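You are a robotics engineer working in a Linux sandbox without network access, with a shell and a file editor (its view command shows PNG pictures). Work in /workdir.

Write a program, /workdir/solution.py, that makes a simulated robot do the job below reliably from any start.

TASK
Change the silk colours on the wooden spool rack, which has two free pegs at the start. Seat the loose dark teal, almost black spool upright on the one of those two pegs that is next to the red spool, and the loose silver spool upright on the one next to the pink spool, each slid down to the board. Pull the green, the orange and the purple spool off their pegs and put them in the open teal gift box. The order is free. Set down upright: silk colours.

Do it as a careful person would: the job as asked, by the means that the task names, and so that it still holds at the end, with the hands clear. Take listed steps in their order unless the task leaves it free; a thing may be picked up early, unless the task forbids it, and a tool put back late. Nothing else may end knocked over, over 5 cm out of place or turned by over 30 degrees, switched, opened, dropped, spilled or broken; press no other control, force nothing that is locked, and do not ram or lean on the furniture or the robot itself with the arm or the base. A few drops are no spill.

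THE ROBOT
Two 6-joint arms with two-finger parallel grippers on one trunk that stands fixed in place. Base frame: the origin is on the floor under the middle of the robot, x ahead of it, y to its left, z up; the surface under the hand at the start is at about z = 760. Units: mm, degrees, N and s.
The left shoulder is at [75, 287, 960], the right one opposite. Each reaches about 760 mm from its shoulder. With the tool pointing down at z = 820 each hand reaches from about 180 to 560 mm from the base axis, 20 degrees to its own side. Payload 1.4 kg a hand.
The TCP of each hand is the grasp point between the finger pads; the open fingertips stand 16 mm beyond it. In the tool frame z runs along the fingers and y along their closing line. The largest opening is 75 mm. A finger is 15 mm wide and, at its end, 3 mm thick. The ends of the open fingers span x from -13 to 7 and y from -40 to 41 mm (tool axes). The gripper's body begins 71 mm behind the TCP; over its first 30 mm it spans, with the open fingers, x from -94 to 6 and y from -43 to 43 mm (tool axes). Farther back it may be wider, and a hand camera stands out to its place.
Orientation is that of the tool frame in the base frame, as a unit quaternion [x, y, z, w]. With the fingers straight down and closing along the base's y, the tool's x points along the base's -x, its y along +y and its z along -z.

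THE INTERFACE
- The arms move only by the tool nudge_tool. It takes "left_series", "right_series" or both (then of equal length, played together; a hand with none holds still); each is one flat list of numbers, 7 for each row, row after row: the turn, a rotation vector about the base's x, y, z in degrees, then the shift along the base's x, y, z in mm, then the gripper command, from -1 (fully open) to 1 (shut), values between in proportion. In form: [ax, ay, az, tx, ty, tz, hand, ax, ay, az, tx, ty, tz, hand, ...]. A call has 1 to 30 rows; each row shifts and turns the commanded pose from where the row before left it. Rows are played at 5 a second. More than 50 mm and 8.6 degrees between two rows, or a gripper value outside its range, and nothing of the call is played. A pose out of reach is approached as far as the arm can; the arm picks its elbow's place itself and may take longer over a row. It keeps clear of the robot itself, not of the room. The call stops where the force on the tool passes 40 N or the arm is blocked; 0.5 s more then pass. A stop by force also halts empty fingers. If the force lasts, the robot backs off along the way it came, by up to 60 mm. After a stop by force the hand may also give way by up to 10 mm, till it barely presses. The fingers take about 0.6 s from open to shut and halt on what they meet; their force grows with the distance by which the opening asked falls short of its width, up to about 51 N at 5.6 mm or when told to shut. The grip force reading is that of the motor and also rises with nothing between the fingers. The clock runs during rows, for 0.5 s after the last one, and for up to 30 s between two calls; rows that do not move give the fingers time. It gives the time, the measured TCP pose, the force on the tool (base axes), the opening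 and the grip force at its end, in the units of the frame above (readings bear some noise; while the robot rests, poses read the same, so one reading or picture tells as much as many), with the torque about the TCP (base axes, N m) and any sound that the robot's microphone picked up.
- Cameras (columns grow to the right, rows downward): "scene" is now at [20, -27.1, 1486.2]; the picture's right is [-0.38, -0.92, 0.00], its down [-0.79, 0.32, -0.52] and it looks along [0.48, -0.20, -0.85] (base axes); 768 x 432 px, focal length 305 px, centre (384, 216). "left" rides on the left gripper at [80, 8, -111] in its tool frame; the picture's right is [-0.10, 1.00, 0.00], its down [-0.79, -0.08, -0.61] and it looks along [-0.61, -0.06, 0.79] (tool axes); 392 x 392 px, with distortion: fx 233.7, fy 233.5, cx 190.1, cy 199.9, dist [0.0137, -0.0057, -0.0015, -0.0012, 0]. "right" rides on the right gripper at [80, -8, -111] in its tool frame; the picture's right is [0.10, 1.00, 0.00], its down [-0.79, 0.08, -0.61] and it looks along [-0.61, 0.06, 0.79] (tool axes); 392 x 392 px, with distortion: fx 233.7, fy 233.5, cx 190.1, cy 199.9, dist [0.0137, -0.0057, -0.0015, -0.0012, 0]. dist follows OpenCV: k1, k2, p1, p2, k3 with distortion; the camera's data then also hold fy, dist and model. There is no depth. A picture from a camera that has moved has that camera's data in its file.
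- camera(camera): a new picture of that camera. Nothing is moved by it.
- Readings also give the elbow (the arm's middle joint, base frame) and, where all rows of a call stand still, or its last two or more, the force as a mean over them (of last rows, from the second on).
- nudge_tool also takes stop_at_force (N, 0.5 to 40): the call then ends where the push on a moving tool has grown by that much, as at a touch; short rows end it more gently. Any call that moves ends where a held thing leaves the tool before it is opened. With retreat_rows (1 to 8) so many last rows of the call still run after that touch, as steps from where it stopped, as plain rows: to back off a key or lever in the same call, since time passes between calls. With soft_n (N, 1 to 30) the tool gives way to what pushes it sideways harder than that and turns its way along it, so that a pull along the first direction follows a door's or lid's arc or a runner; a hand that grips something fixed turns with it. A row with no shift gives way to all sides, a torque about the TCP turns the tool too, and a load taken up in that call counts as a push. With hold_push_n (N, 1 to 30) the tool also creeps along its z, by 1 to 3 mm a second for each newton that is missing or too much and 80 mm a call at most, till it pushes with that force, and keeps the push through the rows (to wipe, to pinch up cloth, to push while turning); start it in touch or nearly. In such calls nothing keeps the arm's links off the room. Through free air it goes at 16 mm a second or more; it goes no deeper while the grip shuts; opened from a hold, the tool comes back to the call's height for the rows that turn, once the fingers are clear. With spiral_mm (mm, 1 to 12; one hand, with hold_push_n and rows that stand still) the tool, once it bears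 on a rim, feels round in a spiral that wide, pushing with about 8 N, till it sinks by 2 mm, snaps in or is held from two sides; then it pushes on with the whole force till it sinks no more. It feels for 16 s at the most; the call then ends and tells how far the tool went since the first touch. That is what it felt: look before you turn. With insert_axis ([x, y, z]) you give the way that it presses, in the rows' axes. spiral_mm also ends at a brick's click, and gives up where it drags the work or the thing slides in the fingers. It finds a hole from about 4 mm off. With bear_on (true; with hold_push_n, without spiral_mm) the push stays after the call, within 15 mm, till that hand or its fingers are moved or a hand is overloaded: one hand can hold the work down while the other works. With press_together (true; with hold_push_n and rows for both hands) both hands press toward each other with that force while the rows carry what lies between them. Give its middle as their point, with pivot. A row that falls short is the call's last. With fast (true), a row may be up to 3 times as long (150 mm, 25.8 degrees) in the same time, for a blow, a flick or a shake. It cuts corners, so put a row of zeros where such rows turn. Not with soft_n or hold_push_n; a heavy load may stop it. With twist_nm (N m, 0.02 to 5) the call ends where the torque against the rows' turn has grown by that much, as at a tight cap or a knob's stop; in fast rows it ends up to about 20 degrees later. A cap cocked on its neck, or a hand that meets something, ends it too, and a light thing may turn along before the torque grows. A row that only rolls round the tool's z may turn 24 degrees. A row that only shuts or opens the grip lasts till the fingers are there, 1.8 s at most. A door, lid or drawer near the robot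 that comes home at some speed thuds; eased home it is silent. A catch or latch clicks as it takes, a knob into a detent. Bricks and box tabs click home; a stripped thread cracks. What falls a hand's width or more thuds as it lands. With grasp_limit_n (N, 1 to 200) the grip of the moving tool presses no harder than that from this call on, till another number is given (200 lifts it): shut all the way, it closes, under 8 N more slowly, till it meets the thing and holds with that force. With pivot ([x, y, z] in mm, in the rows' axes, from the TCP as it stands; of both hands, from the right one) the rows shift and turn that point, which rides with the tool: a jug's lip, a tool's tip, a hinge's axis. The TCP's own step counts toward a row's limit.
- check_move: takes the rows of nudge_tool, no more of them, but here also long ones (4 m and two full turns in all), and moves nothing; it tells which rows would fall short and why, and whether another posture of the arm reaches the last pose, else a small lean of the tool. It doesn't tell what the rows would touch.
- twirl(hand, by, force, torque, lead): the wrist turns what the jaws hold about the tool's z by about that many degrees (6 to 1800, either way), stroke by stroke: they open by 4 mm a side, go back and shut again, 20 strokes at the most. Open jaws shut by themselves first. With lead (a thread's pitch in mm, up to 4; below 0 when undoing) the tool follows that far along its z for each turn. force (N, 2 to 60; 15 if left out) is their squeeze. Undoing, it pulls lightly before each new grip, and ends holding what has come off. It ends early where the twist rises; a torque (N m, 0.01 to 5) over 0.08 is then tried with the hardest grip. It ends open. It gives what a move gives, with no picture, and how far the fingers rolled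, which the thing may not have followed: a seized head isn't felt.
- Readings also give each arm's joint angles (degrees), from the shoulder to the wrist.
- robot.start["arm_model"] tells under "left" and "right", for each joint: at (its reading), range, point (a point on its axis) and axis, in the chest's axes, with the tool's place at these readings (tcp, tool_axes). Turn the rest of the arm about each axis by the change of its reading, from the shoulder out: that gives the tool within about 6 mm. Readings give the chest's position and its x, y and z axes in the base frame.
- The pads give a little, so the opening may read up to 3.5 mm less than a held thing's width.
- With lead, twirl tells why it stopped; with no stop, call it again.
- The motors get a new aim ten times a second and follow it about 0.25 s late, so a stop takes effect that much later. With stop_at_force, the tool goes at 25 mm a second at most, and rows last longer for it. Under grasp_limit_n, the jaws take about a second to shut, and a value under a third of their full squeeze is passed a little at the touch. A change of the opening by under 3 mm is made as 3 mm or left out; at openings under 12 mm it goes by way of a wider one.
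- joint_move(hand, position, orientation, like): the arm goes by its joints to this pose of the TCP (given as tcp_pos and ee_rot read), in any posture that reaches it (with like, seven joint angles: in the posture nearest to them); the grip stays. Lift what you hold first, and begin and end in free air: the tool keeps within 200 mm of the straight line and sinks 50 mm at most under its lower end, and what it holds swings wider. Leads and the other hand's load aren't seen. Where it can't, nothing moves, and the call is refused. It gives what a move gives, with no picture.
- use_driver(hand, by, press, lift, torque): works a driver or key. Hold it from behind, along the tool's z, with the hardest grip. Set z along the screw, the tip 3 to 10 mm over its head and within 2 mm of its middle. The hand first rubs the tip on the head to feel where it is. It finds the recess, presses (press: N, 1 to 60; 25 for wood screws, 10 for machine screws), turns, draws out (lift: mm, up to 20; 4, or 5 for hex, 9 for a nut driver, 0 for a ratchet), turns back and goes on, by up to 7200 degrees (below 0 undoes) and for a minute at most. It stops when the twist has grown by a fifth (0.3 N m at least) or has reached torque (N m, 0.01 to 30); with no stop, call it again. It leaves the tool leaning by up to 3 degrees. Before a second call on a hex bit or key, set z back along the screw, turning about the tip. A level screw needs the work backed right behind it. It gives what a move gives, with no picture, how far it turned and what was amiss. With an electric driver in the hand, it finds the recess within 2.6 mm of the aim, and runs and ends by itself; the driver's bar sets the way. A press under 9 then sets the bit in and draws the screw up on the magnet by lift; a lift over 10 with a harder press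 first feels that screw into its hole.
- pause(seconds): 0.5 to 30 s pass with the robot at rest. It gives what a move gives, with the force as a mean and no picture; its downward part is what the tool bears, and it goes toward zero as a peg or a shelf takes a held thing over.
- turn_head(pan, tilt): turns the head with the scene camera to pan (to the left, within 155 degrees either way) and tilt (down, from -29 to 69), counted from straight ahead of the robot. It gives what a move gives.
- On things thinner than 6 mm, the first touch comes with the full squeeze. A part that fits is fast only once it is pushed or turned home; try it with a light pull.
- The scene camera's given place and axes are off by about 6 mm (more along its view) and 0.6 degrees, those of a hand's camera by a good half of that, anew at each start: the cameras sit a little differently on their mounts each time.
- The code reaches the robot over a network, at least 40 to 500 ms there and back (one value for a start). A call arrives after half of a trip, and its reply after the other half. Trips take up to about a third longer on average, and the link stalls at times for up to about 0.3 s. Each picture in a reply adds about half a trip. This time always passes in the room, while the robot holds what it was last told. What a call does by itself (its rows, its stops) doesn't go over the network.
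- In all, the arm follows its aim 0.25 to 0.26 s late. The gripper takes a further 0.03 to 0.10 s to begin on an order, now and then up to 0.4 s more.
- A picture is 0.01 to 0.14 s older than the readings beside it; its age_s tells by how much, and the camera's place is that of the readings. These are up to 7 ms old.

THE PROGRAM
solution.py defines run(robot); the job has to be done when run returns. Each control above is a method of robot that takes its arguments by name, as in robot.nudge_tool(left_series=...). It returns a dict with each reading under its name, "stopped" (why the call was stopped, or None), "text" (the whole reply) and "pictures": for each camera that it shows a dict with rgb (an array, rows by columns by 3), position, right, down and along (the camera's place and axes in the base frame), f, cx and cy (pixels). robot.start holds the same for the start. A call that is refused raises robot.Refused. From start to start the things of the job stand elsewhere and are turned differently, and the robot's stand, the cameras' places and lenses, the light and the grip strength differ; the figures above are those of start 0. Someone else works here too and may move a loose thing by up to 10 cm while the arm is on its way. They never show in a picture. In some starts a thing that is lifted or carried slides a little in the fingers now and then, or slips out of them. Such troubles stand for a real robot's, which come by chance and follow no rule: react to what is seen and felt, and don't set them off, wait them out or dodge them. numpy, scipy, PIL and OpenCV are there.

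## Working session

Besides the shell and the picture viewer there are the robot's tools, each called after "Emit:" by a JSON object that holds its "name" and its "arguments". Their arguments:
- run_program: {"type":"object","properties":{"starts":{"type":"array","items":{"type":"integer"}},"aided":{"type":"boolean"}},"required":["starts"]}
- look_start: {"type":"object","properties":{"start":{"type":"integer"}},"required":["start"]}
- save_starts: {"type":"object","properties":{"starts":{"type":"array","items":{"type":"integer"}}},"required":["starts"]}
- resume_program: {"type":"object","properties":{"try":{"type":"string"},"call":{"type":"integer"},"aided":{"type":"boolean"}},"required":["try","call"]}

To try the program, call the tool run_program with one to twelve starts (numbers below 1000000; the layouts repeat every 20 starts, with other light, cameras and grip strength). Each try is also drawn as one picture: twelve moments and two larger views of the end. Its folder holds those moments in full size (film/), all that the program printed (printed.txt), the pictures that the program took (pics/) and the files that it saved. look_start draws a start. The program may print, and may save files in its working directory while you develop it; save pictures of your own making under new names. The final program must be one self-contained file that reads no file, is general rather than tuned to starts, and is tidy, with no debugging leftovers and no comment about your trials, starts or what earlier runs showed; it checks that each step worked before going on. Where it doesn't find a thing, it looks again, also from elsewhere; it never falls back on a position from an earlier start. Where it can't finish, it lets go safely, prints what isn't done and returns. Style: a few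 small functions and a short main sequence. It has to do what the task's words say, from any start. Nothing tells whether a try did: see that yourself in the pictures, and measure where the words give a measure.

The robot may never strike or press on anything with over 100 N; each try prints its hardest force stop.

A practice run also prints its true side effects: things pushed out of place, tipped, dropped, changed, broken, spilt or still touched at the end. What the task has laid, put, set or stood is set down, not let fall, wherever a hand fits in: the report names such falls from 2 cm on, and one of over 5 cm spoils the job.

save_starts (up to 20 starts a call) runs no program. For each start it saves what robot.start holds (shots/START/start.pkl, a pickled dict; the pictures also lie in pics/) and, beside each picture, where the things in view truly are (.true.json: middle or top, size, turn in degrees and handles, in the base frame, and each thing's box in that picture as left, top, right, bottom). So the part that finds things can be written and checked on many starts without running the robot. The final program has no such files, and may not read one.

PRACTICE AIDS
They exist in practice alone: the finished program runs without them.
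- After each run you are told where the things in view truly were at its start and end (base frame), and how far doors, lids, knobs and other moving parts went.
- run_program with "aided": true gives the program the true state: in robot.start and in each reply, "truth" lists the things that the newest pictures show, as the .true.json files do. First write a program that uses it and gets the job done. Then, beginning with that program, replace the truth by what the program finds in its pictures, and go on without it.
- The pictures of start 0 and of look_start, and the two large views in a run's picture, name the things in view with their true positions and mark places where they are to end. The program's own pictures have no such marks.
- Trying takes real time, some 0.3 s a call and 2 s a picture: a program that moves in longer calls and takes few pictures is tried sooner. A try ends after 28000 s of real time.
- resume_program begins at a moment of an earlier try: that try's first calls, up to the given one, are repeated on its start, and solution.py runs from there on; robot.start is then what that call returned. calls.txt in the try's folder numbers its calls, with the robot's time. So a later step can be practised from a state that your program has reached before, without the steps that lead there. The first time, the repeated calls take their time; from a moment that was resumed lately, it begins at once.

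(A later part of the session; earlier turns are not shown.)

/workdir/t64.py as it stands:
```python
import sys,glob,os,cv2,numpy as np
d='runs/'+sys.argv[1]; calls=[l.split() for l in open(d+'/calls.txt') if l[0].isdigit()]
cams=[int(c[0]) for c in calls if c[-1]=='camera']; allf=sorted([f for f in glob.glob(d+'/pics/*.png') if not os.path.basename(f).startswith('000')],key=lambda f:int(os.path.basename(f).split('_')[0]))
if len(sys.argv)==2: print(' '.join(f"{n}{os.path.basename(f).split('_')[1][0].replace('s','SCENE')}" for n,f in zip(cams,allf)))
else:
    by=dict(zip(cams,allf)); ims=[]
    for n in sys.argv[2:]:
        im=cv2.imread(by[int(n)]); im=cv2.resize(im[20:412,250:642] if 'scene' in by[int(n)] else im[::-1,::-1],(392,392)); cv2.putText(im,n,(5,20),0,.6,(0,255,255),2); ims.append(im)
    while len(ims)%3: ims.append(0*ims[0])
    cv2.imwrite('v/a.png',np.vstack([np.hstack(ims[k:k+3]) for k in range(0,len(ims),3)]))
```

Emit:
{"name": "run_program", "arguments": {"starts": [1312,2203,3419,4510,5609,6701,7815,8906,10018,11104,12207,13316]}}

```text
start 1312: the program ran to its end; ended at 1380 s after 637 calls; force stops 0; side effects: none; picture: runs/028_start1312/film.png
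truly, at the start (base frame, mm): spare silk spool middle [532.0, 64.0, 788.0], turned 7.0 degrees; second front peg top [600.0, -49.0, 774.0], turned -135.0 degrees; spare silk spool middle [419.0, -112.0, 788.0], turned 149.0 degrees; fourth front peg top [532.0, -117.0, 774.0], turned -135.0 degrees; silk thread spool middle [611.0, -127.0, 802.0], turned -119.0 degrees; gift box middle [742.0, 27.0, 796.0], turned -40.0 degrees; silk thread spool middle [679.0, -59.0, 802.0], turned 147.0 degrees; silk thread spool middle [641.0, -93.0, 802.0], turned -166.0 degrees; silk thread spool middle [464.0, -183.0, 802.0], turned 100.0 degrees; silk thread spool middle [498.0, -153.0, 802.0], turned 53.0 degrees; silk thread spool middle [508.0, -228.0, 802.0], turned 22.0 degrees; silk thread spool middle [541.0, -196.0, 802.0], turned -25.0 degrees; silk thread spool middle [576.0, -159.0, 802.0], turned -72.0 degrees; glue cap middle [543.0, -262.0, 779.0], turned 49.0 degrees; silk thread spool middle [568.0, -83.0, 802.0], turned -41.0 degrees; spool rack middle [571.0, -122.0, 791.0], turned -135.0 degrees
truly, at the end (base frame, mm): spare silk spool middle [597.0, -48.0, 802.0], turned 1.0 degrees; second front peg top [600.0, -49.0, 774.0], turned -135.0 degrees; spare silk spool middle [530.0, -117.0, 802.0], turned 143.0 degrees; fourth front peg top [532.0, -117.0, 774.0], turned -135.0 degrees; silk thread spool middle [759.0, 31.0, 791.0], turned -63.0 degrees; gift box middle [731.0, 36.0, 796.0], turned -40.0 degrees; silk thread spool middle [732.0, 58.0, 791.0], turned 112.0 degrees; silk thread spool middle [718.0, 21.0, 791.0], turned -132.0 degrees; oval stone middle [327.0, -529.0, 765.0], turned -128.0 degrees; oval stone middle [348.0, -530.0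, 765.0], turned -56.0 degrees; round stone middle [371.0, -524.0, 765.0], turned 12.0 degrees; stone tray middle [361.0, -537.0, 767.0], turned -135.0 degrees; steel dish middle [463.0, -619.0, 776.0], turned -135.0 degrees; glue gun switch middle [183.0, -778.0, 791.0], slid to 0.0 (shut 0.0, open 8.0); glue gun trigger middle [221.0, -769.0, 776.0], turned to -0.0 degrees (shut 0.0, open 22.0); silicone mat middle [212.0, -764.0, 762.0], turned -135.0 degrees
truly, parts that move: glue gun switch slides from 0 (shut) to 8 (open) mm: 0 at the start, 0 to 0 on the way, 0 at the end; glue gun trigger turns from 0 (shut) to 22 (open) degrees: -0 at the start, -0 to -0 on the way, -0 at the end
Starting afresh, since a place is out of the left arm's reach
All five spools are in their places.

start 2203: the program ran to its end; ended at 735 s after 410 calls; force stops 0; side effects: none; picture: runs/028_start2203/film.png
truly, at the start (base frame, mm): spare silk spool middle [570.0, 117.0, 788.0], turned 120.0 degrees; second front peg top [564.0, -14.0, 774.0], turned -135.0 degrees; spare silk spool middle [453.0, -35.0, 788.0], turned -134.0 degrees; fourth front peg top [497.0, -81.0, 774.0], turned -135.0 degrees; silk thread spool middle [575.0, -92.0, 802.0], turned -119.0 degrees; gift box middle [707.0, 83.0, 796.0], turned -125.0 degrees; silk thread spool middle [644.0, -24.0, 802.0], turned 147.0 degrees; silk thread spool middle [606.0, -58.0, 802.0], turned -166.0 degrees; silk thread spool middle [428.0, -147.0, 802.0], turned 100.0 degrees; silk thread spool middle [462.0, -118.0, 802.0], turned 53.0 degrees; silk thread spool middle [472.0, -193.0, 802.0], turned 22.0 degrees; silk thread spool middle [505.0, -161.0, 802.0], turned -25.0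 degrees; silk thread spool middle [533.0, -48.0, 802.0], turned -41.0 degrees; silk thread spool middle [541.0, -124.0, 802.0], turned -72.0 degrees; spool rack middle [535.0, -86.0, 791.0], turned -135.0 degrees; silk thread spool middle [600.0, 19.0, 802.0], turned -135.0 degrees
truly, at the end (base frame, mm): spare silk spool middle [564.0, -13.0, 802.0], turned 95.0 degrees; second front peg top [564.0, -14.0, 774.0], turned -135.0 degrees; spare silk spool middle [495.0, -82.0, 802.0], turned -142.0 degrees; fourth front peg top [497.0, -81.0, 774.0], turned -135.0 degrees; silk thread spool middle [730.0, 102.0, 791.0], turned -58.0 degrees; gift box middle [700.0, 93.0, 796.0], turned -125.0 degrees; silk thread spool middle [695.0, 94.0, 791.0], turned 141.0 degrees; silk thread spool middle [712.0, 62.0, 791.0], turned 173.0 degrees; oval stone middle [292.0, -494.0, 765.0], turned -128.0 degrees; oval stone middle [312.0, -495.0, 765.0], turned -56.0 degrees; oval stone middle [318.0, -512.0, 765.0], turned -125.0 degrees; round stone middle [335.0, -489.0, 765.0], turned 12.0 degrees; stone tray middle [325.0, -502.0, 767.0], turned -135.0 degrees; round stone middle [347.0, -461.0, 765.0], turned -10.0 degrees; round stone middle [331.0, -513.0, 765.0], turned 25.0 degrees; round stone middle [360.0, -513.0, 765.0], turned -66.0 degrees
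truly, parts that move: glue gun trigger turns from 0 (shut) to 22 (open) degrees: -0 at the start, -0 to -0 on the way, -0 at the end; glue stick slides from 0 (shut) to 55 (open) mm: 0 at the start, 0 to 0 on the way, 0 at the end
All five spools are in their places.

start 3419: the program ran to its end; ended at 690 s after 422 calls; force stops 0; side effects: none; picture: runs/028_start3419/film.png
truly, at the start (base frame, mm): spare silk spool middle [465.0, -23.0, 788.0], turned 91.0 degrees; second front peg top [529.0, -49.0, 774.0], turned -135.0 degrees; spare silk spool middle [365.0, -28.0, 788.0], turned 149.0 degrees; fourth front peg top [461.0, -117.0, 774.0], turned -135.0 degrees; silk thread spool middle [540.0, -127.0, 802.0], turned -119.0 degrees; gift box middle [718.0, 91.0, 796.0], turned -110.0 degrees; silk thread spool middle [609.0, -59.0, 802.0], turned 147.0 degrees; silk thread spool middle [571.0, -93.0, 802.0], turned -166.0 degrees; silk thread spool middle [393.0, -183.0, 802.0], turned 100.0 degrees; silk thread spool middle [427.0, -153.0, 802.0], turned 53.0 degrees; silk thread spool middle [437.0, -228.0, 802.0], turned 22.0 degrees; silk thread spool middle [470.0, -196.0, 802.0], turned -25.0 degrees; silk thread spool middle [506.0, -159.0, 802.0], turned -72.0 degrees; silk thread spool middle [498.0, -83.0, 802.0], turned -41.0 degrees; spool rack middle [500.0, -122.0, 791.0], turned -135.0 degrees; silk thread spool middle [564.0, -16.0, 802.0], turned -135.0 degrees
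truly, at the end (base frame, mm): spare silk spool middle [530.0, -47.0, 802.0], turned 84.0 degrees; second front peg top [529.0, -49.0, 774.0], turned -135.0 degrees; spare silk spool middle [461.0, -117.0, 802.0], turned 132.0 degrees; fourth front peg top [461.0, -117.0, 774.0], turned -135.0 degrees; silk thread spool middle [717.0, 66.0, 791.0], turned -128.0 degrees; gift box middle [705.0, 96.0, 796.0], turned -117.0 degrees; silk thread spool middle [706.0, 94.0, 791.0], turned 152.0 degrees; silk thread spool middle [736.0, 106.0, 791.0], turned -136.0 degrees; oval stone middle [257.0, -529.0, 765.0], turned -128.0 degrees; oval stone middle [277.0, -530.0, 765.0], turned -56.0 degrees; round stone middle [312.0, -496.0, 765.0], turned -10.0 degrees; round stone middle [307.0, -509.0, 765.0], turned -59.0 degrees; round stone middle [300.0, -524.0, 765.0], turned 12.0 degrees; oval stone middle [282.0, -547.0, 765.0], turned -125.0 degrees; stone tray middle [290.0, -537.0, 767.0], turned -135.0 degrees; round stone middle [296.0, -548.0, 765.0], turned 25.0 degrees
truly, parts that move: glue gun trigger turns from 0 (shut) to 22 (open) degrees: -0 at the start, -0 to -0 on the way, -0 at the end
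All five spools are in their places.

start 4510: the program ran to its end; ended at 907 s after 532 calls; force stops 0; side effects: none; picture: runs/028_start4510/film.png
truly, at the start (base frame, mm): spare silk spool middle [552.0, 38.0, 788.0], turned 14.0 degrees; second front peg top [564.0, -84.0, 774.0], turned -135.0 degrees; spare silk spool middle [412.0, -106.0, 788.0], turned 64.0 degrees; fourth front peg top [497.0, -152.0, 774.0], turned -135.0 degrees; silk thread spool middle [575.0, -162.0, 802.0], turned -119.0 degrees; gift box middle [716.0, 52.0, 796.0], turned 134.0 degrees; silk thread spool middle [644.0, -94.0, 802.0], turned 147.0 degrees; silk thread spool middle [606.0, -129.0, 802.0], turned -166.0 degrees; silk thread spool middle [428.0, -218.0, 802.0], turned 100.0 degrees; silk thread spool middle [462.0, -189.0, 802.0], turned 53.0 degrees; silk thread spool middle [473.0, -264.0, 802.0], turned 22.0 degrees; silk thread spool middle [505.0, -231.0, 802.0], turned -25.0 degrees; silk thread spool middle [533.0, -118.0, 802.0], turned -41.0 degrees; silk thread spool middle [541.0, -194.0, 802.0], turned -72.0 degrees; spool rack middle [535.0, -157.0, 791.0], turned -135.0 degrees; silk thread spool middle [600.0, -52.0, 802.0], turned -135.0 degrees
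truly, at the end (base frame, mm): spare silk spool middle [570.0, -83.0, 802.0], turned -58.0 degrees; second front peg top [565.0, -84.0, 774.0], turned -135.0 degrees; spare silk spool middle [497.0, -151.0, 802.0], turned 55.0 degrees; fourth front peg top [497.0, -152.0, 774.0], turned -135.0 degrees; silk thread spool middle [716.0, 38.0, 791.0], turned -90.0 degrees; gift box middle [703.0, 61.0, 796.0], turned 132.0 degrees; silk thread spool middle [689.0, 70.0, 791.0], turned -147.0 degrees; silk thread spool middle [717.0, 82.0, 791.0], turned -77.0 degrees; oval stone middle [312.0, -565.0, 765.0], turned -56.0 degrees; round stone middle [348.0, -531.0, 765.0], turned -10.0 degrees; round stone middle [342.0, -545.0, 765.0], turned -59.0 degrees; round stone middle [335.0, -559.0, 765.0], turned 12.0 degrees; stone tray middle [325.0, -573.0, 767.0], turned -135.0 degrees; silk thread spool middle [429.0, -218.0, 802.0], turned 100.0 degrees; silk thread spool middle [473.0, -263.0, 802.0], turned 22.0 degrees; steel dish middle [428.0, -654.0, 776.0], turned -135.0 degrees
All five spools are in their places.

start 5609: the program ran to its end; ended at 865 s after 512 calls; force stops 0; side effects: none; picture: runs/028_start5609/film.png
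truly, at the start (base frame, mm): spare silk spool middle [579.0, 18.0, 788.0], turned 140.0 degrees; second front peg top [600.0, -49.0, 774.0], turned -135.0 degrees; spare silk spool middle [458.0, -60.0, 788.0], turned 7.0 degrees; fourth front peg top [532.0, -117.0, 774.0], turned -135.0 degrees; silk thread spool middle [611.0, -127.0, 802.0], turned -119.0 degrees; gift box middle [655.0, 144.0, 796.0], turned -63.0 degrees; silk thread spool middle [679.0, -59.0, 802.0], turned 147.0 degrees; silk thread spool middle [641.0, -93.0, 802.0], turned -166.0 degrees; silk thread spool middle [464.0, -183.0, 802.0], turned 100.0 degrees; silk thread spool middle [498.0, -153.0, 802.0], turned 53.0 degrees; silk thread spool middle [508.0, -228.0, 802.0], turned 22.0 degrees; silk thread spool middle [541.0, -196.0, 802.0], turned -25.0 degrees; silk thread spool middle [576.0, -159.0, 802.0], turned -72.0 degrees; glue cap middle [543.0, -262.0, 779.0], turned 49.0 degrees; silk thread spool middle [568.0, -83.0, 802.0], turned -41.0 degrees; spool rack middle [571.0, -122.0, 791.0], turned -135.0 degrees
truly, at the end (base frame, mm): spare silk spool middle [604.0, -52.0, 802.0], turned 125.0 degrees; second front peg top [600.0, -49.0, 774.0], turned -135.0 degrees; spare silk spool middle [530.0, -118.0, 802.0], turned -2.0 degrees; fourth front peg top [532.0, -117.0, 774.0], turned -135.0 degrees; silk thread spool middle [685.0, 148.0, 791.0], turned -43.0 degrees; gift box middle [653.0, 142.0, 796.0], turned -62.0 degrees; silk thread spool middle [647.0, 145.0, 791.0], turned -171.0 degrees; silk thread spool middle [663.0, 112.0, 791.0], turned -122.0 degrees; oval stone middle [327.0, -529.0, 765.0], turned -128.0 degrees; oval stone middle [348.0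, -530.0, 765.0], turned -56.0 degrees; round stone middle [371.0, -524.0, 765.0], turned 12.0 degrees; stone tray middle [361.0, -537.0, 767.0], turned -135.0 degrees; round stone middle [367.0, -548.0, 765.0], turned 25.0 degrees; steel dish middle [463.0, -619.0, 776.0], turned -135.0 degrees; glue gun switch middle [183.0, -778.0, 791.0], slid to 0.0 (shut 0.0, open 8.0); glue gun trigger middle [221.0, -769.0, 776.0], turned to -0.0 degrees (shut 0.0, open 22.0)
truly, parts that move: glue gun switch slides from 0 (shut) to 8 (open) mm: 0 at the start, 0 to 0 on the way, 0 at the end; glue gun trigger turns from 0 (shut) to 22 (open) degrees: -0 at the start, -0 to -0 on the way, -0 at the end
All five spools are in their places.

start 6701: the program ran to its end; ended at 597 s after 325 calls; force stops 0; side effects: none; picture: runs/028_start6701/film.png
truly, at the start (base frame, mm): spare silk spool middle [482.0, 89.0, 788.0], turned -95.0 degrees; second front peg top [494.0, -13.0, 774.0], turned -135.0 degrees; spare silk spool middle [349.0, -62.0, 788.0], turned 18.0 degrees; fourth front peg top [426.0, -81.0, 774.0], turned -135.0 degrees; silk thread spool middle [505.0, -91.0, 802.0], turned -119.0 degrees; gift box middle [520.0, 171.0, 796.0], turned -46.0 degrees; silk thread spool middle [573.0, -24.0, 802.0], turned 147.0 degrees; silk thread spool middle [535.0, -58.0, 802.0], turned -166.0 degrees; silk thread spool middle [358.0, -147.0, 802.0], turned 100.0 degrees; silk thread spool middle [392.0, -118.0, 802.0], turned 53.0 degrees; silk thread spool middle [402.0, -193.0, 802.0], turned 22.0 degrees; silk thread spool middle [435.0, -161.0, 802.0], turned -25.0 degrees; silk thread spool middle [470.0, -124.0, 802.0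], turned -72.0 degrees; silk thread spool middle [462.0, -48.0, 802.0], turned -41.0 degrees; glue cap middle [437.0, -226.0, 779.0], turned 49.0 degrees; spool rack middle [465.0, -86.0, 791.0], turned -135.0 degrees
truly, at the end (base frame, mm): spare silk spool middle [496.0, -14.0, 802.0], turned 176.0 degrees; second front peg top [494.0, -13.0, 774.0], turned -135.0 degrees; spare silk spool middle [425.0, -82.0, 802.0], turned 10.0 degrees; fourth front peg top [426.0, -81.0, 774.0], turned -135.0 degrees; silk thread spool middle [529.0, 141.0, 791.0], turned -151.0 degrees; gift box middle [522.0, 171.0, 796.0], turned -46.0 degrees; silk thread spool middle [546.0, 175.0, 791.0], turned -148.0 degrees; silk thread spool middle [507.0, 171.0, 791.0], turned 178.0 degrees; oval stone middle [221.0, -494.0, 765.0], turned -128.0 degrees; oval stone middle [241.0, -495.0, 765.0], turned -56.0 degrees; round stone middle [277.0, -461.0, 765.0], turned -10.0 degrees; round stone middle [272.0, -474.0, 765.0], turned -59.0 degrees; round stone middle [264.0, -489.0, 765.0], turned 12.0 degrees; oval stone middle [247.0, -512.0, 765.0], turned -125.0 degrees; stone tray middle [255.0, -502.0, 767.0], turned -135.0 degrees; round stone middle [261.0, -513.0, 765.0], turned 25.0 degrees
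truly, parts that move: glue gun trigger turns from 0 (shut) to 22 (open) degrees: -0 at the start, -0 to -0 on the way, -0 at the end
All five spools are in their places.

start 7815: the program ran to its end; ended at 568 s after 348 calls; force stops 0; side effects: none; picture: runs/028_start7815/film.png
truly, at the start (base frame, mm): spare silk spool middle [444.0, 74.0, 788.0], turned 7.0 degrees; second front peg top [494.0, -13.0, 774.0], turned -135.0 degrees; spare silk spool middle [313.0, 12.0, 788.0], turned 37.0 degrees; fourth front peg top [426.0, -81.0, 774.0], turned -135.0 degrees; silk thread spool middle [505.0, -91.0, 802.0], turned -119.0 degrees; gift box middle [640.0, 127.0, 796.0], turned 39.0 degrees; silk thread spool middle [573.0, -24.0, 802.0], turned 147.0 degrees; silk thread spool middle [535.0, -58.0, 802.0], turned -166.0 degrees; silk thread spool middle [358.0, -147.0, 802.0], turned 100.0 degrees; silk thread spool middle [392.0, -118.0, 802.0], turned 53.0 degrees; silk thread spool middle [402.0, -193.0, 802.0], turned 22.0 degrees; silk thread spool middle [435.0, -161.0, 802.0], turned -25.0 degrees; silk thread spool middle [462.0, -48.0, 802.0], turned -41.0 degrees; silk thread spool middle [470.0, -124.0, 802.0], turned -72.0 degrees; glue cap middle [437.0, -226.0, 779.0], turned 49.0 degrees; spool rack middle [465.0, -86.0, 791.0], turned -135.0 degrees
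truly, at the end (base frame, mm): spare silk spool middle [494.0, -15.0, 802.0], turned -11.0 degrees; second front peg top [494.0, -13.0, 774.0], turned -135.0 degrees; spare silk spool middle [426.0, -81.0, 802.0], turned 22.0 degrees; fourth front peg top [426.0, -81.0, 774.0], turned -135.0 degrees; silk thread spool middle [653.0, 119.0, 791.0], turned -94.0 degrees; gift box middle [638.0, 131.0, 796.0], turned 40.0 degrees; silk thread spool middle [646.0, 154.0, 791.0], turned 141.0 degrees; silk thread spool middle [616.0, 130.0, 791.0], turned 145.0 degrees; oval stone middle [221.0, -494.0, 765.0], turned -128.0 degrees; oval stone middle [241.0, -495.0, 765.0], turned -56.0 degrees; round stone middle [272.0, -474.0, 765.0], turned -59.0 degrees; round stone middle [277.0, -461.0, 765.0], turned -10.0 degrees; round stone middle [264.0, -489.0, 765.0], turned 12.0 degrees; oval stone middle [247.0, -512.0, 765.0], turned -125.0 degrees; stone tray middle [255.0, -502.0, 767.0], turned -135.0 degrees; round stone middle [261.0, -513.0, 765.0], turned 25.0 degrees
truly, parts that move: kitchen scale tare button slides from 0 (shut) to 2 (open) mm: -0 at the start, -0 to -0 on the way, -0 at the end
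All five spools are in their places.

start 8906: the program ran to its end; ended at 603 s after 316 calls; force stops 0; side effects: none; picture: runs/028_start8906/film.png
truly, at the start (base frame, mm): spare silk spool middle [460.0, -16.0, 788.0], turned -168.0 degrees; second front peg top [529.0, -49.0, 774.0], turned -135.0 degrees; spare silk spool middle [373.0, -77.0, 788.0], turned 162.0 degrees; fourth front peg top [461.0, -117.0, 774.0], turned -135.0 degrees; silk thread spool middle [540.0, -127.0, 802.0], turned -119.0 degrees; gift box middle [597.0, 156.0, 796.0], turned 120.0 degrees; silk thread spool middle [609.0, -59.0, 802.0], turned 147.0 degrees; silk thread spool middle [571.0, -93.0, 802.0], turned -166.0 degrees; silk thread spool middle [393.0, -183.0, 802.0], turned 100.0 degrees; silk thread spool middle [427.0, -153.0, 802.0], turned 53.0 degrees; silk thread spool middle [437.0, -228.0, 802.0], turned 22.0 degrees; silk thread spool middle [470.0, -196.0, 802.0], turned -25.0 degrees; silk thread spool middle [506.0, -159.0, 802.0], turned -72.0 degrees; silk thread spool middle [498.0, -83.0, 802.0], turned -41.0 degrees; glue cap middle [473.0, -262.0, 779.0], turned 49.0 degrees; spool rack middle [500.0, -122.0, 791.0], turned -135.0 degrees
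truly, at the end (base frame, mm): spare silk spool middle [529.0, -49.0, 802.0], turned 174.0 degrees; second front peg top [529.0, -49.0, 774.0], turned -135.0 degrees; spare silk spool middle [461.0, -118.0, 802.0], turned 152.0 degrees; fourth front peg top [461.0, -117.0, 774.0], turned -135.0 degrees; silk thread spool middle [632.0, 150.0, 791.0], turned -70.0 degrees; gift box middle [598.0, 155.0, 796.0], turned 120.0 degrees; silk thread spool middle [607.0, 183.0, 791.0], turned -135.0 degrees; silk thread spool middle [591.0, 126.0, 791.0], turned 155.0 degrees; oval stone middle [257.0, -529.0, 765.0], turned -128.0 degrees; oval stone middle [277.0, -530.0, 765.0], turned -56.0 degrees; round stone middle [312.0, -496.0, 765.0], turned -10.0 degrees; round stone middle [307.0, -509.0, 765.0], turned -59.0 degrees; round stone middle [300.0, -524.0, 765.0], turned 12.0 degrees; stone tray middle [290.0, -537.0, 767.0], turned -135.0 degrees; round stone middle [296.0, -548.0, 765.0], turned 25.0 degrees; oval stone middle [321.0, -533.0, 765.0], turned -12.0 degrees
All five spools are in their places.

start 10018: the program ran to its end; ended at 534 s after 323 calls; force stops 0; side effects: none; picture: runs/028_start10018/film.png
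truly, at the start (base frame, mm): spare silk spool middle [555.0, 125.0, 788.0], turned 125.0 degrees; second front peg top [564.0, -13.0, 774.0], turned -135.0 degrees; spare silk spool middle [400.0, -79.0, 788.0], turned 133.0 degrees; fourth front peg top [497.0, -81.0, 774.0], turned -135.0 degrees; silk thread spool middle [575.0, -91.0, 802.0], turned -119.0 degrees; gift box middle [634.0, 199.0, 796.0], turned -95.0 degrees; silk thread spool middle [644.0, -24.0, 802.0], turned 147.0 degrees; silk thread spool middle [606.0, -58.0, 802.0], turned -166.0 degrees; silk thread spool middle [428.0, -147.0, 802.0], turned 100.0 degrees; silk thread spool middle [462.0, -118.0, 802.0], turned 53.0 degrees; silk thread spool middle [473.0, -193.0, 802.0], turned 22.0 degrees; silk thread spool middle [505.0, -161.0, 802.0], turned -25.0 degrees; silk thread spool middle [541.0, -124.0, 802.0], turned -72.0 degrees; glue cap middle [508.0, -226.0, 779.0], turned 49.0 degrees; silk thread spool middle [533.0, -48.0, 802.0], turned -41.0 degrees; spool rack middle [535.0, -86.0, 791.0], turned -135.0 degrees
truly, at the end (base frame, mm): spare silk spool middle [563.0, -13.0, 802.0], turned 90.0 degrees; second front peg top [564.0, -13.0, 774.0], turned -135.0 degrees; spare silk spool middle [497.0, -81.0, 802.0], turned 127.0 degrees; fourth front peg top [497.0, -81.0, 774.0], turned -135.0 degrees; silk thread spool middle [661.0, 214.0, 791.0], turned -68.0 degrees; gift box middle [634.0, 197.0, 796.0], turned -95.0 degrees; silk thread spool middle [634.0, 201.0, 791.0], turned 166.0 degrees; silk thread spool middle [652.0, 177.0, 791.0], turned -155.0 degrees; oval stone middle [292.0, -494.0, 765.0], turned -128.0 degrees; oval stone middle [312.0, -495.0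, 765.0], turned -56.0 degrees; oval stone middle [318.0, -512.0, 765.0], turned -125.0 degrees; round stone middle [335.0, -489.0, 765.0], turned 12.0 degrees; stone tray middle [325.0, -502.0, 767.0], turned -135.0 degrees; round stone middle [331.0, -513.0, 765.0], turned 25.0 degrees; round stone middle [361.0, -513.0, 765.0], turned -66.0 degrees; steel dish middle [428.0, -583.0, 776.0], turned -135.0 degrees
truly, parts that move: glue gun trigger turns from 0 (shut) to 22 (open) degrees: -0 at the start, -0 to -0 on the way, -0 at the end; kitchen scale tare button slides from 0 (shut) to 2 (open) mm: -0 at the start, -0 to -0 on the way, -0 at the end
All five spools are in their places.

start 11104: the program ran to its end; ended at 836 s after 423 calls; force stops 0; side effects: none; picture: runs/028_start11104/film.png
truly, at the start (base frame, mm): spare silk spool middle [545.0, 54.0, 788.0], turned 69.0 degrees; second front peg top [564.0, -14.0, 774.0], turned -135.0 degrees; spare silk spool middle [407.0, -37.0, 788.0], turned -125.0 degrees; fourth front peg top [497.0, -81.0, 774.0], turned -135.0 degrees; silk thread spool middle [575.0, -92.0, 802.0], turned -119.0 degrees; gift box middle [643.0, 132.0, 796.0], turned 10.0 degrees; silk thread spool middle [644.0, -24.0, 802.0], turned 147.0 degrees; silk thread spool middle [606.0, -58.0, 802.0], turned -166.0 degrees; silk thread spool middle [428.0, -147.0, 802.0], turned 100.0 degrees; silk thread spool middle [462.0, -118.0, 802.0], turned 53.0 degrees; silk thread spool middle [472.0, -193.0, 802.0], turned 22.0 degrees; silk thread spool middle [505.0, -161.0, 802.0], turned -25.0 degrees; silk thread spool middle [541.0, -124.0, 802.0], turned -72.0 degrees; silk thread spool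 middle [533.0, -48.0, 802.0], turned -41.0 degrees; glue cap middle [508.0, -226.0, 779.0], turned 49.0 degrees; spool rack middle [535.0, -86.0, 791.0], turned -135.0 degrees
truly, at the end (base frame, mm): spare silk spool middle [565.0, -13.0, 802.0], turned 51.0 degrees; second front peg top [564.0, -14.0, 774.0], turned -135.0 degrees; spare silk spool middle [495.0, -81.0, 802.0], turned -135.0 degrees; fourth front peg top [497.0, -81.0, 774.0], turned -135.0 degrees; silk thread spool middle [670.0, 117.0, 791.0], turned -99.0 degrees; gift box middle [643.0, 132.0, 796.0], turned 10.0 degrees; silk thread spool middle [660.0, 159.0, 791.0], turned -152.0 degrees; silk thread spool middle [637.0, 111.0, 791.0], turned -94.0 degrees; oval stone middle [292.0, -494.0, 765.0], turned -128.0 degrees; oval stone middle [312.0, -495.0, 765.0], turned -56.0 degrees; oval stone middle [318.0, -512.0, 765.0], turned -125.0 degrees; round stone middle [335.0, -489.0, 765.0], turned 12.0 degrees; stone tray middle [325.0, -502.0, 767.0], turned -135.0 degrees; round stone middle [347.0, -461.0, 765.0], turned -10.0 degrees; round stone middle [331.0, -513.0, 765.0], turned 25.0 degrees; round stone middle [360.0, -513.0, 765.0], turned -66.0 degrees
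All five spools are in their places.

start 12207: the program ran to its end; ended at 1100 s after 571 calls; force stops 0; side effects: none; picture: runs/028_start12207/film.png
truly, at the start (base frame, mm): spare silk spool middle [497.0, 57.0, 788.0], turned -129.0 degrees; second front peg top [564.0, -84.0, 774.0], turned -135.0 degrees; spare silk spool middle [438.0, -110.0, 788.0], turned -18.0 degrees; fourth front peg top [497.0, -152.0, 774.0], turned -135.0 degrees; silk thread spool middle [575.0, -162.0, 802.0], turned -119.0 degrees; gift box middle [681.0, 93.0, 796.0], turned 162.0 degrees; silk thread spool middle [644.0, -94.0, 802.0], turned 147.0 degrees; silk thread spool middle [606.0, -129.0, 802.0], turned -166.0 degrees; silk thread spool middle [462.0, -189.0, 802.0], turned 53.0 degrees; silk thread spool middle [533.0, -119.0, 802.0], turned -41.0 degrees; silk thread spool middle [541.0, -195.0, 802.0], turned -72.0 degrees; spool rack middle [535.0, -157.0, 791.0], turned -135.0 degrees; silk thread spool middle [600.0, -52.0, 802.0], turned -135.0 degrees
truly, at the end (base frame, mm): spare silk spool middle [564.0, -83.0, 802.0], turned -131.0 degrees; second front peg top [564.0, -84.0, 774.0], turned -135.0 degrees; spare silk spool middle [494.0, -153.0, 802.0], turned -25.0 degrees; fourth front peg top [496.0, -152.0, 774.0], turned -135.0 degrees; silk thread spool middle [680.0, 63.0, 791.0], turned -78.0 degrees; gift box middle [661.0, 88.0, 796.0], turned 162.0 degrees; silk thread spool middle [639.0, 80.0, 791.0], turned -152.0 degrees; silk thread spool middle [676.0, 104.0, 791.0], turned -89.0 degrees; oval stone middle [312.0, -565.0, 765.0], turned -56.0 degrees; round stone middle [347.0, -531.0, 765.0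], turned -10.0 degrees; round stone middle [342.0, -545.0, 765.0], turned -59.0 degrees; round stone middle [335.0, -559.0, 765.0], turned 12.0 degrees; oval stone middle [318.0, -583.0, 765.0], turned -125.0 degrees; stone tray middle [325.0, -573.0, 767.0], turned -135.0 degrees; round stone middle [331.0, -583.0, 765.0], turned 25.0 degrees; oval stone middle [356.0, -568.0, 765.0], turned -12.0 degrees
All five spools are in their places.

start 13316: the program ran to its end; ended at 511 s after 321 calls; force stops 0; side effects: none; picture: runs/028_start13316/film.png
truly, at the start (base frame, mm): spare silk spool middle [515.0, 46.0, 788.0], turned 63.0 degrees; second front peg top [529.0, -49.0, 774.0], turned -135.0 degrees; spare silk spool middle [355.0, -58.0, 788.0], turned -60.0 degrees; fourth front peg top [461.0, -117.0, 774.0], turned -135.0 degrees; silk thread spool middle [540.0, -127.0, 802.0], turned -119.0 degrees; gift box middle [638.0, 141.0, 796.0], turned 9.0 degrees; silk thread spool middle [609.0, -59.0, 802.0], turned 147.0 degrees; silk thread spool middle [571.0, -93.0, 802.0], turned -166.0 degrees; silk thread spool middle [393.0, -183.0, 802.0], turned 100.0 degrees; silk thread spool middle [427.0, -153.0, 802.0], turned 53.0 degrees; silk thread spool middle [437.0, -228.0, 802.0], turned 22.0 degrees; silk thread spool middle [470.0, -196.0, 802.0], turned -25.0 degrees; silk thread spool middle [506.0, -159.0, 802.0], turned -72.0 degrees; glue cap middle [473.0, -262.0, 779.0], turned 49.0 degrees; silk thread spool middle [498.0, -83.0, 802.0], turned -41.0 degrees; spool rack middle [500.0, -122.0, 791.0], turned -135.0 degrees
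truly, at the end (base frame, mm): spare silk spool middle [530.0, -50.0, 802.0], turned 79.0 degrees; second front peg top [529.0, -49.0, 774.0], turned -135.0 degrees; spare silk spool middle [461.0, -118.0, 802.0], turned -74.0 degrees; fourth front peg top [461.0, -117.0, 774.0], turned -135.0 degrees; silk thread spool middle [667.0, 124.0, 791.0], turned -94.0 degrees; gift box middle [641.0, 141.0, 796.0], turned 8.0 degrees; silk thread spool middle [639.0, 139.0, 791.0], turned -170.0 degrees; silk thread spool middle [659.0, 163.0, 791.0], turned -113.0 degrees; oval stone middle [257.0, -529.0, 765.0], turned -128.0 degrees; oval stone middle [277.0, -530.0, 765.0], turned -56.0 degrees; round stone middle [312.0, -496.0, 765.0], turned -10.0 degrees; round stone middle [307.0, -509.0, 765.0], turned -59.0 degrees; round stone middle [300.0, -524.0, 765.0], turned 12.0 degrees; oval stone middle [282.0, -547.0, 765.0], turned -125.0 degrees; stone tray middle [290.0, -537.0, 767.0], turned -135.0 degrees; round stone middle [296.0, -548.0, 765.0], turned 25.0 degrees
truly, parts that move: kitchen scale tare button slides from 0 (shut) to 2 (open) mm: -0 at the start, -0 to -0 on the way, -0 at the end
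All five spools are in their places.
```

```bash
cd /workdir && python3 t64.py 028_start4510 | cut -c1-200; python3 t64.py 028_start5609 | cut -c1-200; python3 t64.py 028_start4510 | tr ' ' '\n' | tail -4; python3 t64.py 028_start5609 | tr ' ' '\n' | tail -4
```

```text
4SCENE 7l 10r 13r 21r 25r 33r 43r 46r 51r 54r 61r 73r 76r 79r 86r 94r 100r 110r 112r 116r 122r 125r 138r 142l 145l 147l 152l 159l 185SCENE 187r 190r 192r 197r 203r 208r 218r 221r 227r 230r 237r 241l 2
4SCENE 7l 10r 14l 17l 20l 26l 31l 34l 44l 49l 55l 59l 68l 71r 74r 79r 84r 90r 100r 104r 109r 112r 117r 131r 134r 136r 140r 143r 146r 156r 160r 169r 176r 184r 188l 191l 198l 203l 209l 219l 221l 224l 23
504l
526SCENE
529l
531l
503l
506SCENE
509l
511l
```

```bash
cd /workdir && python3 t64.py 028_start4510 46 54 61 73 529 531 && cp v/a.png v/a1.png && python3 t64.py 028_start5609 49 55 59 68 509 511 && cp v/a.png v/a2.png
```

```text
(no output)
```

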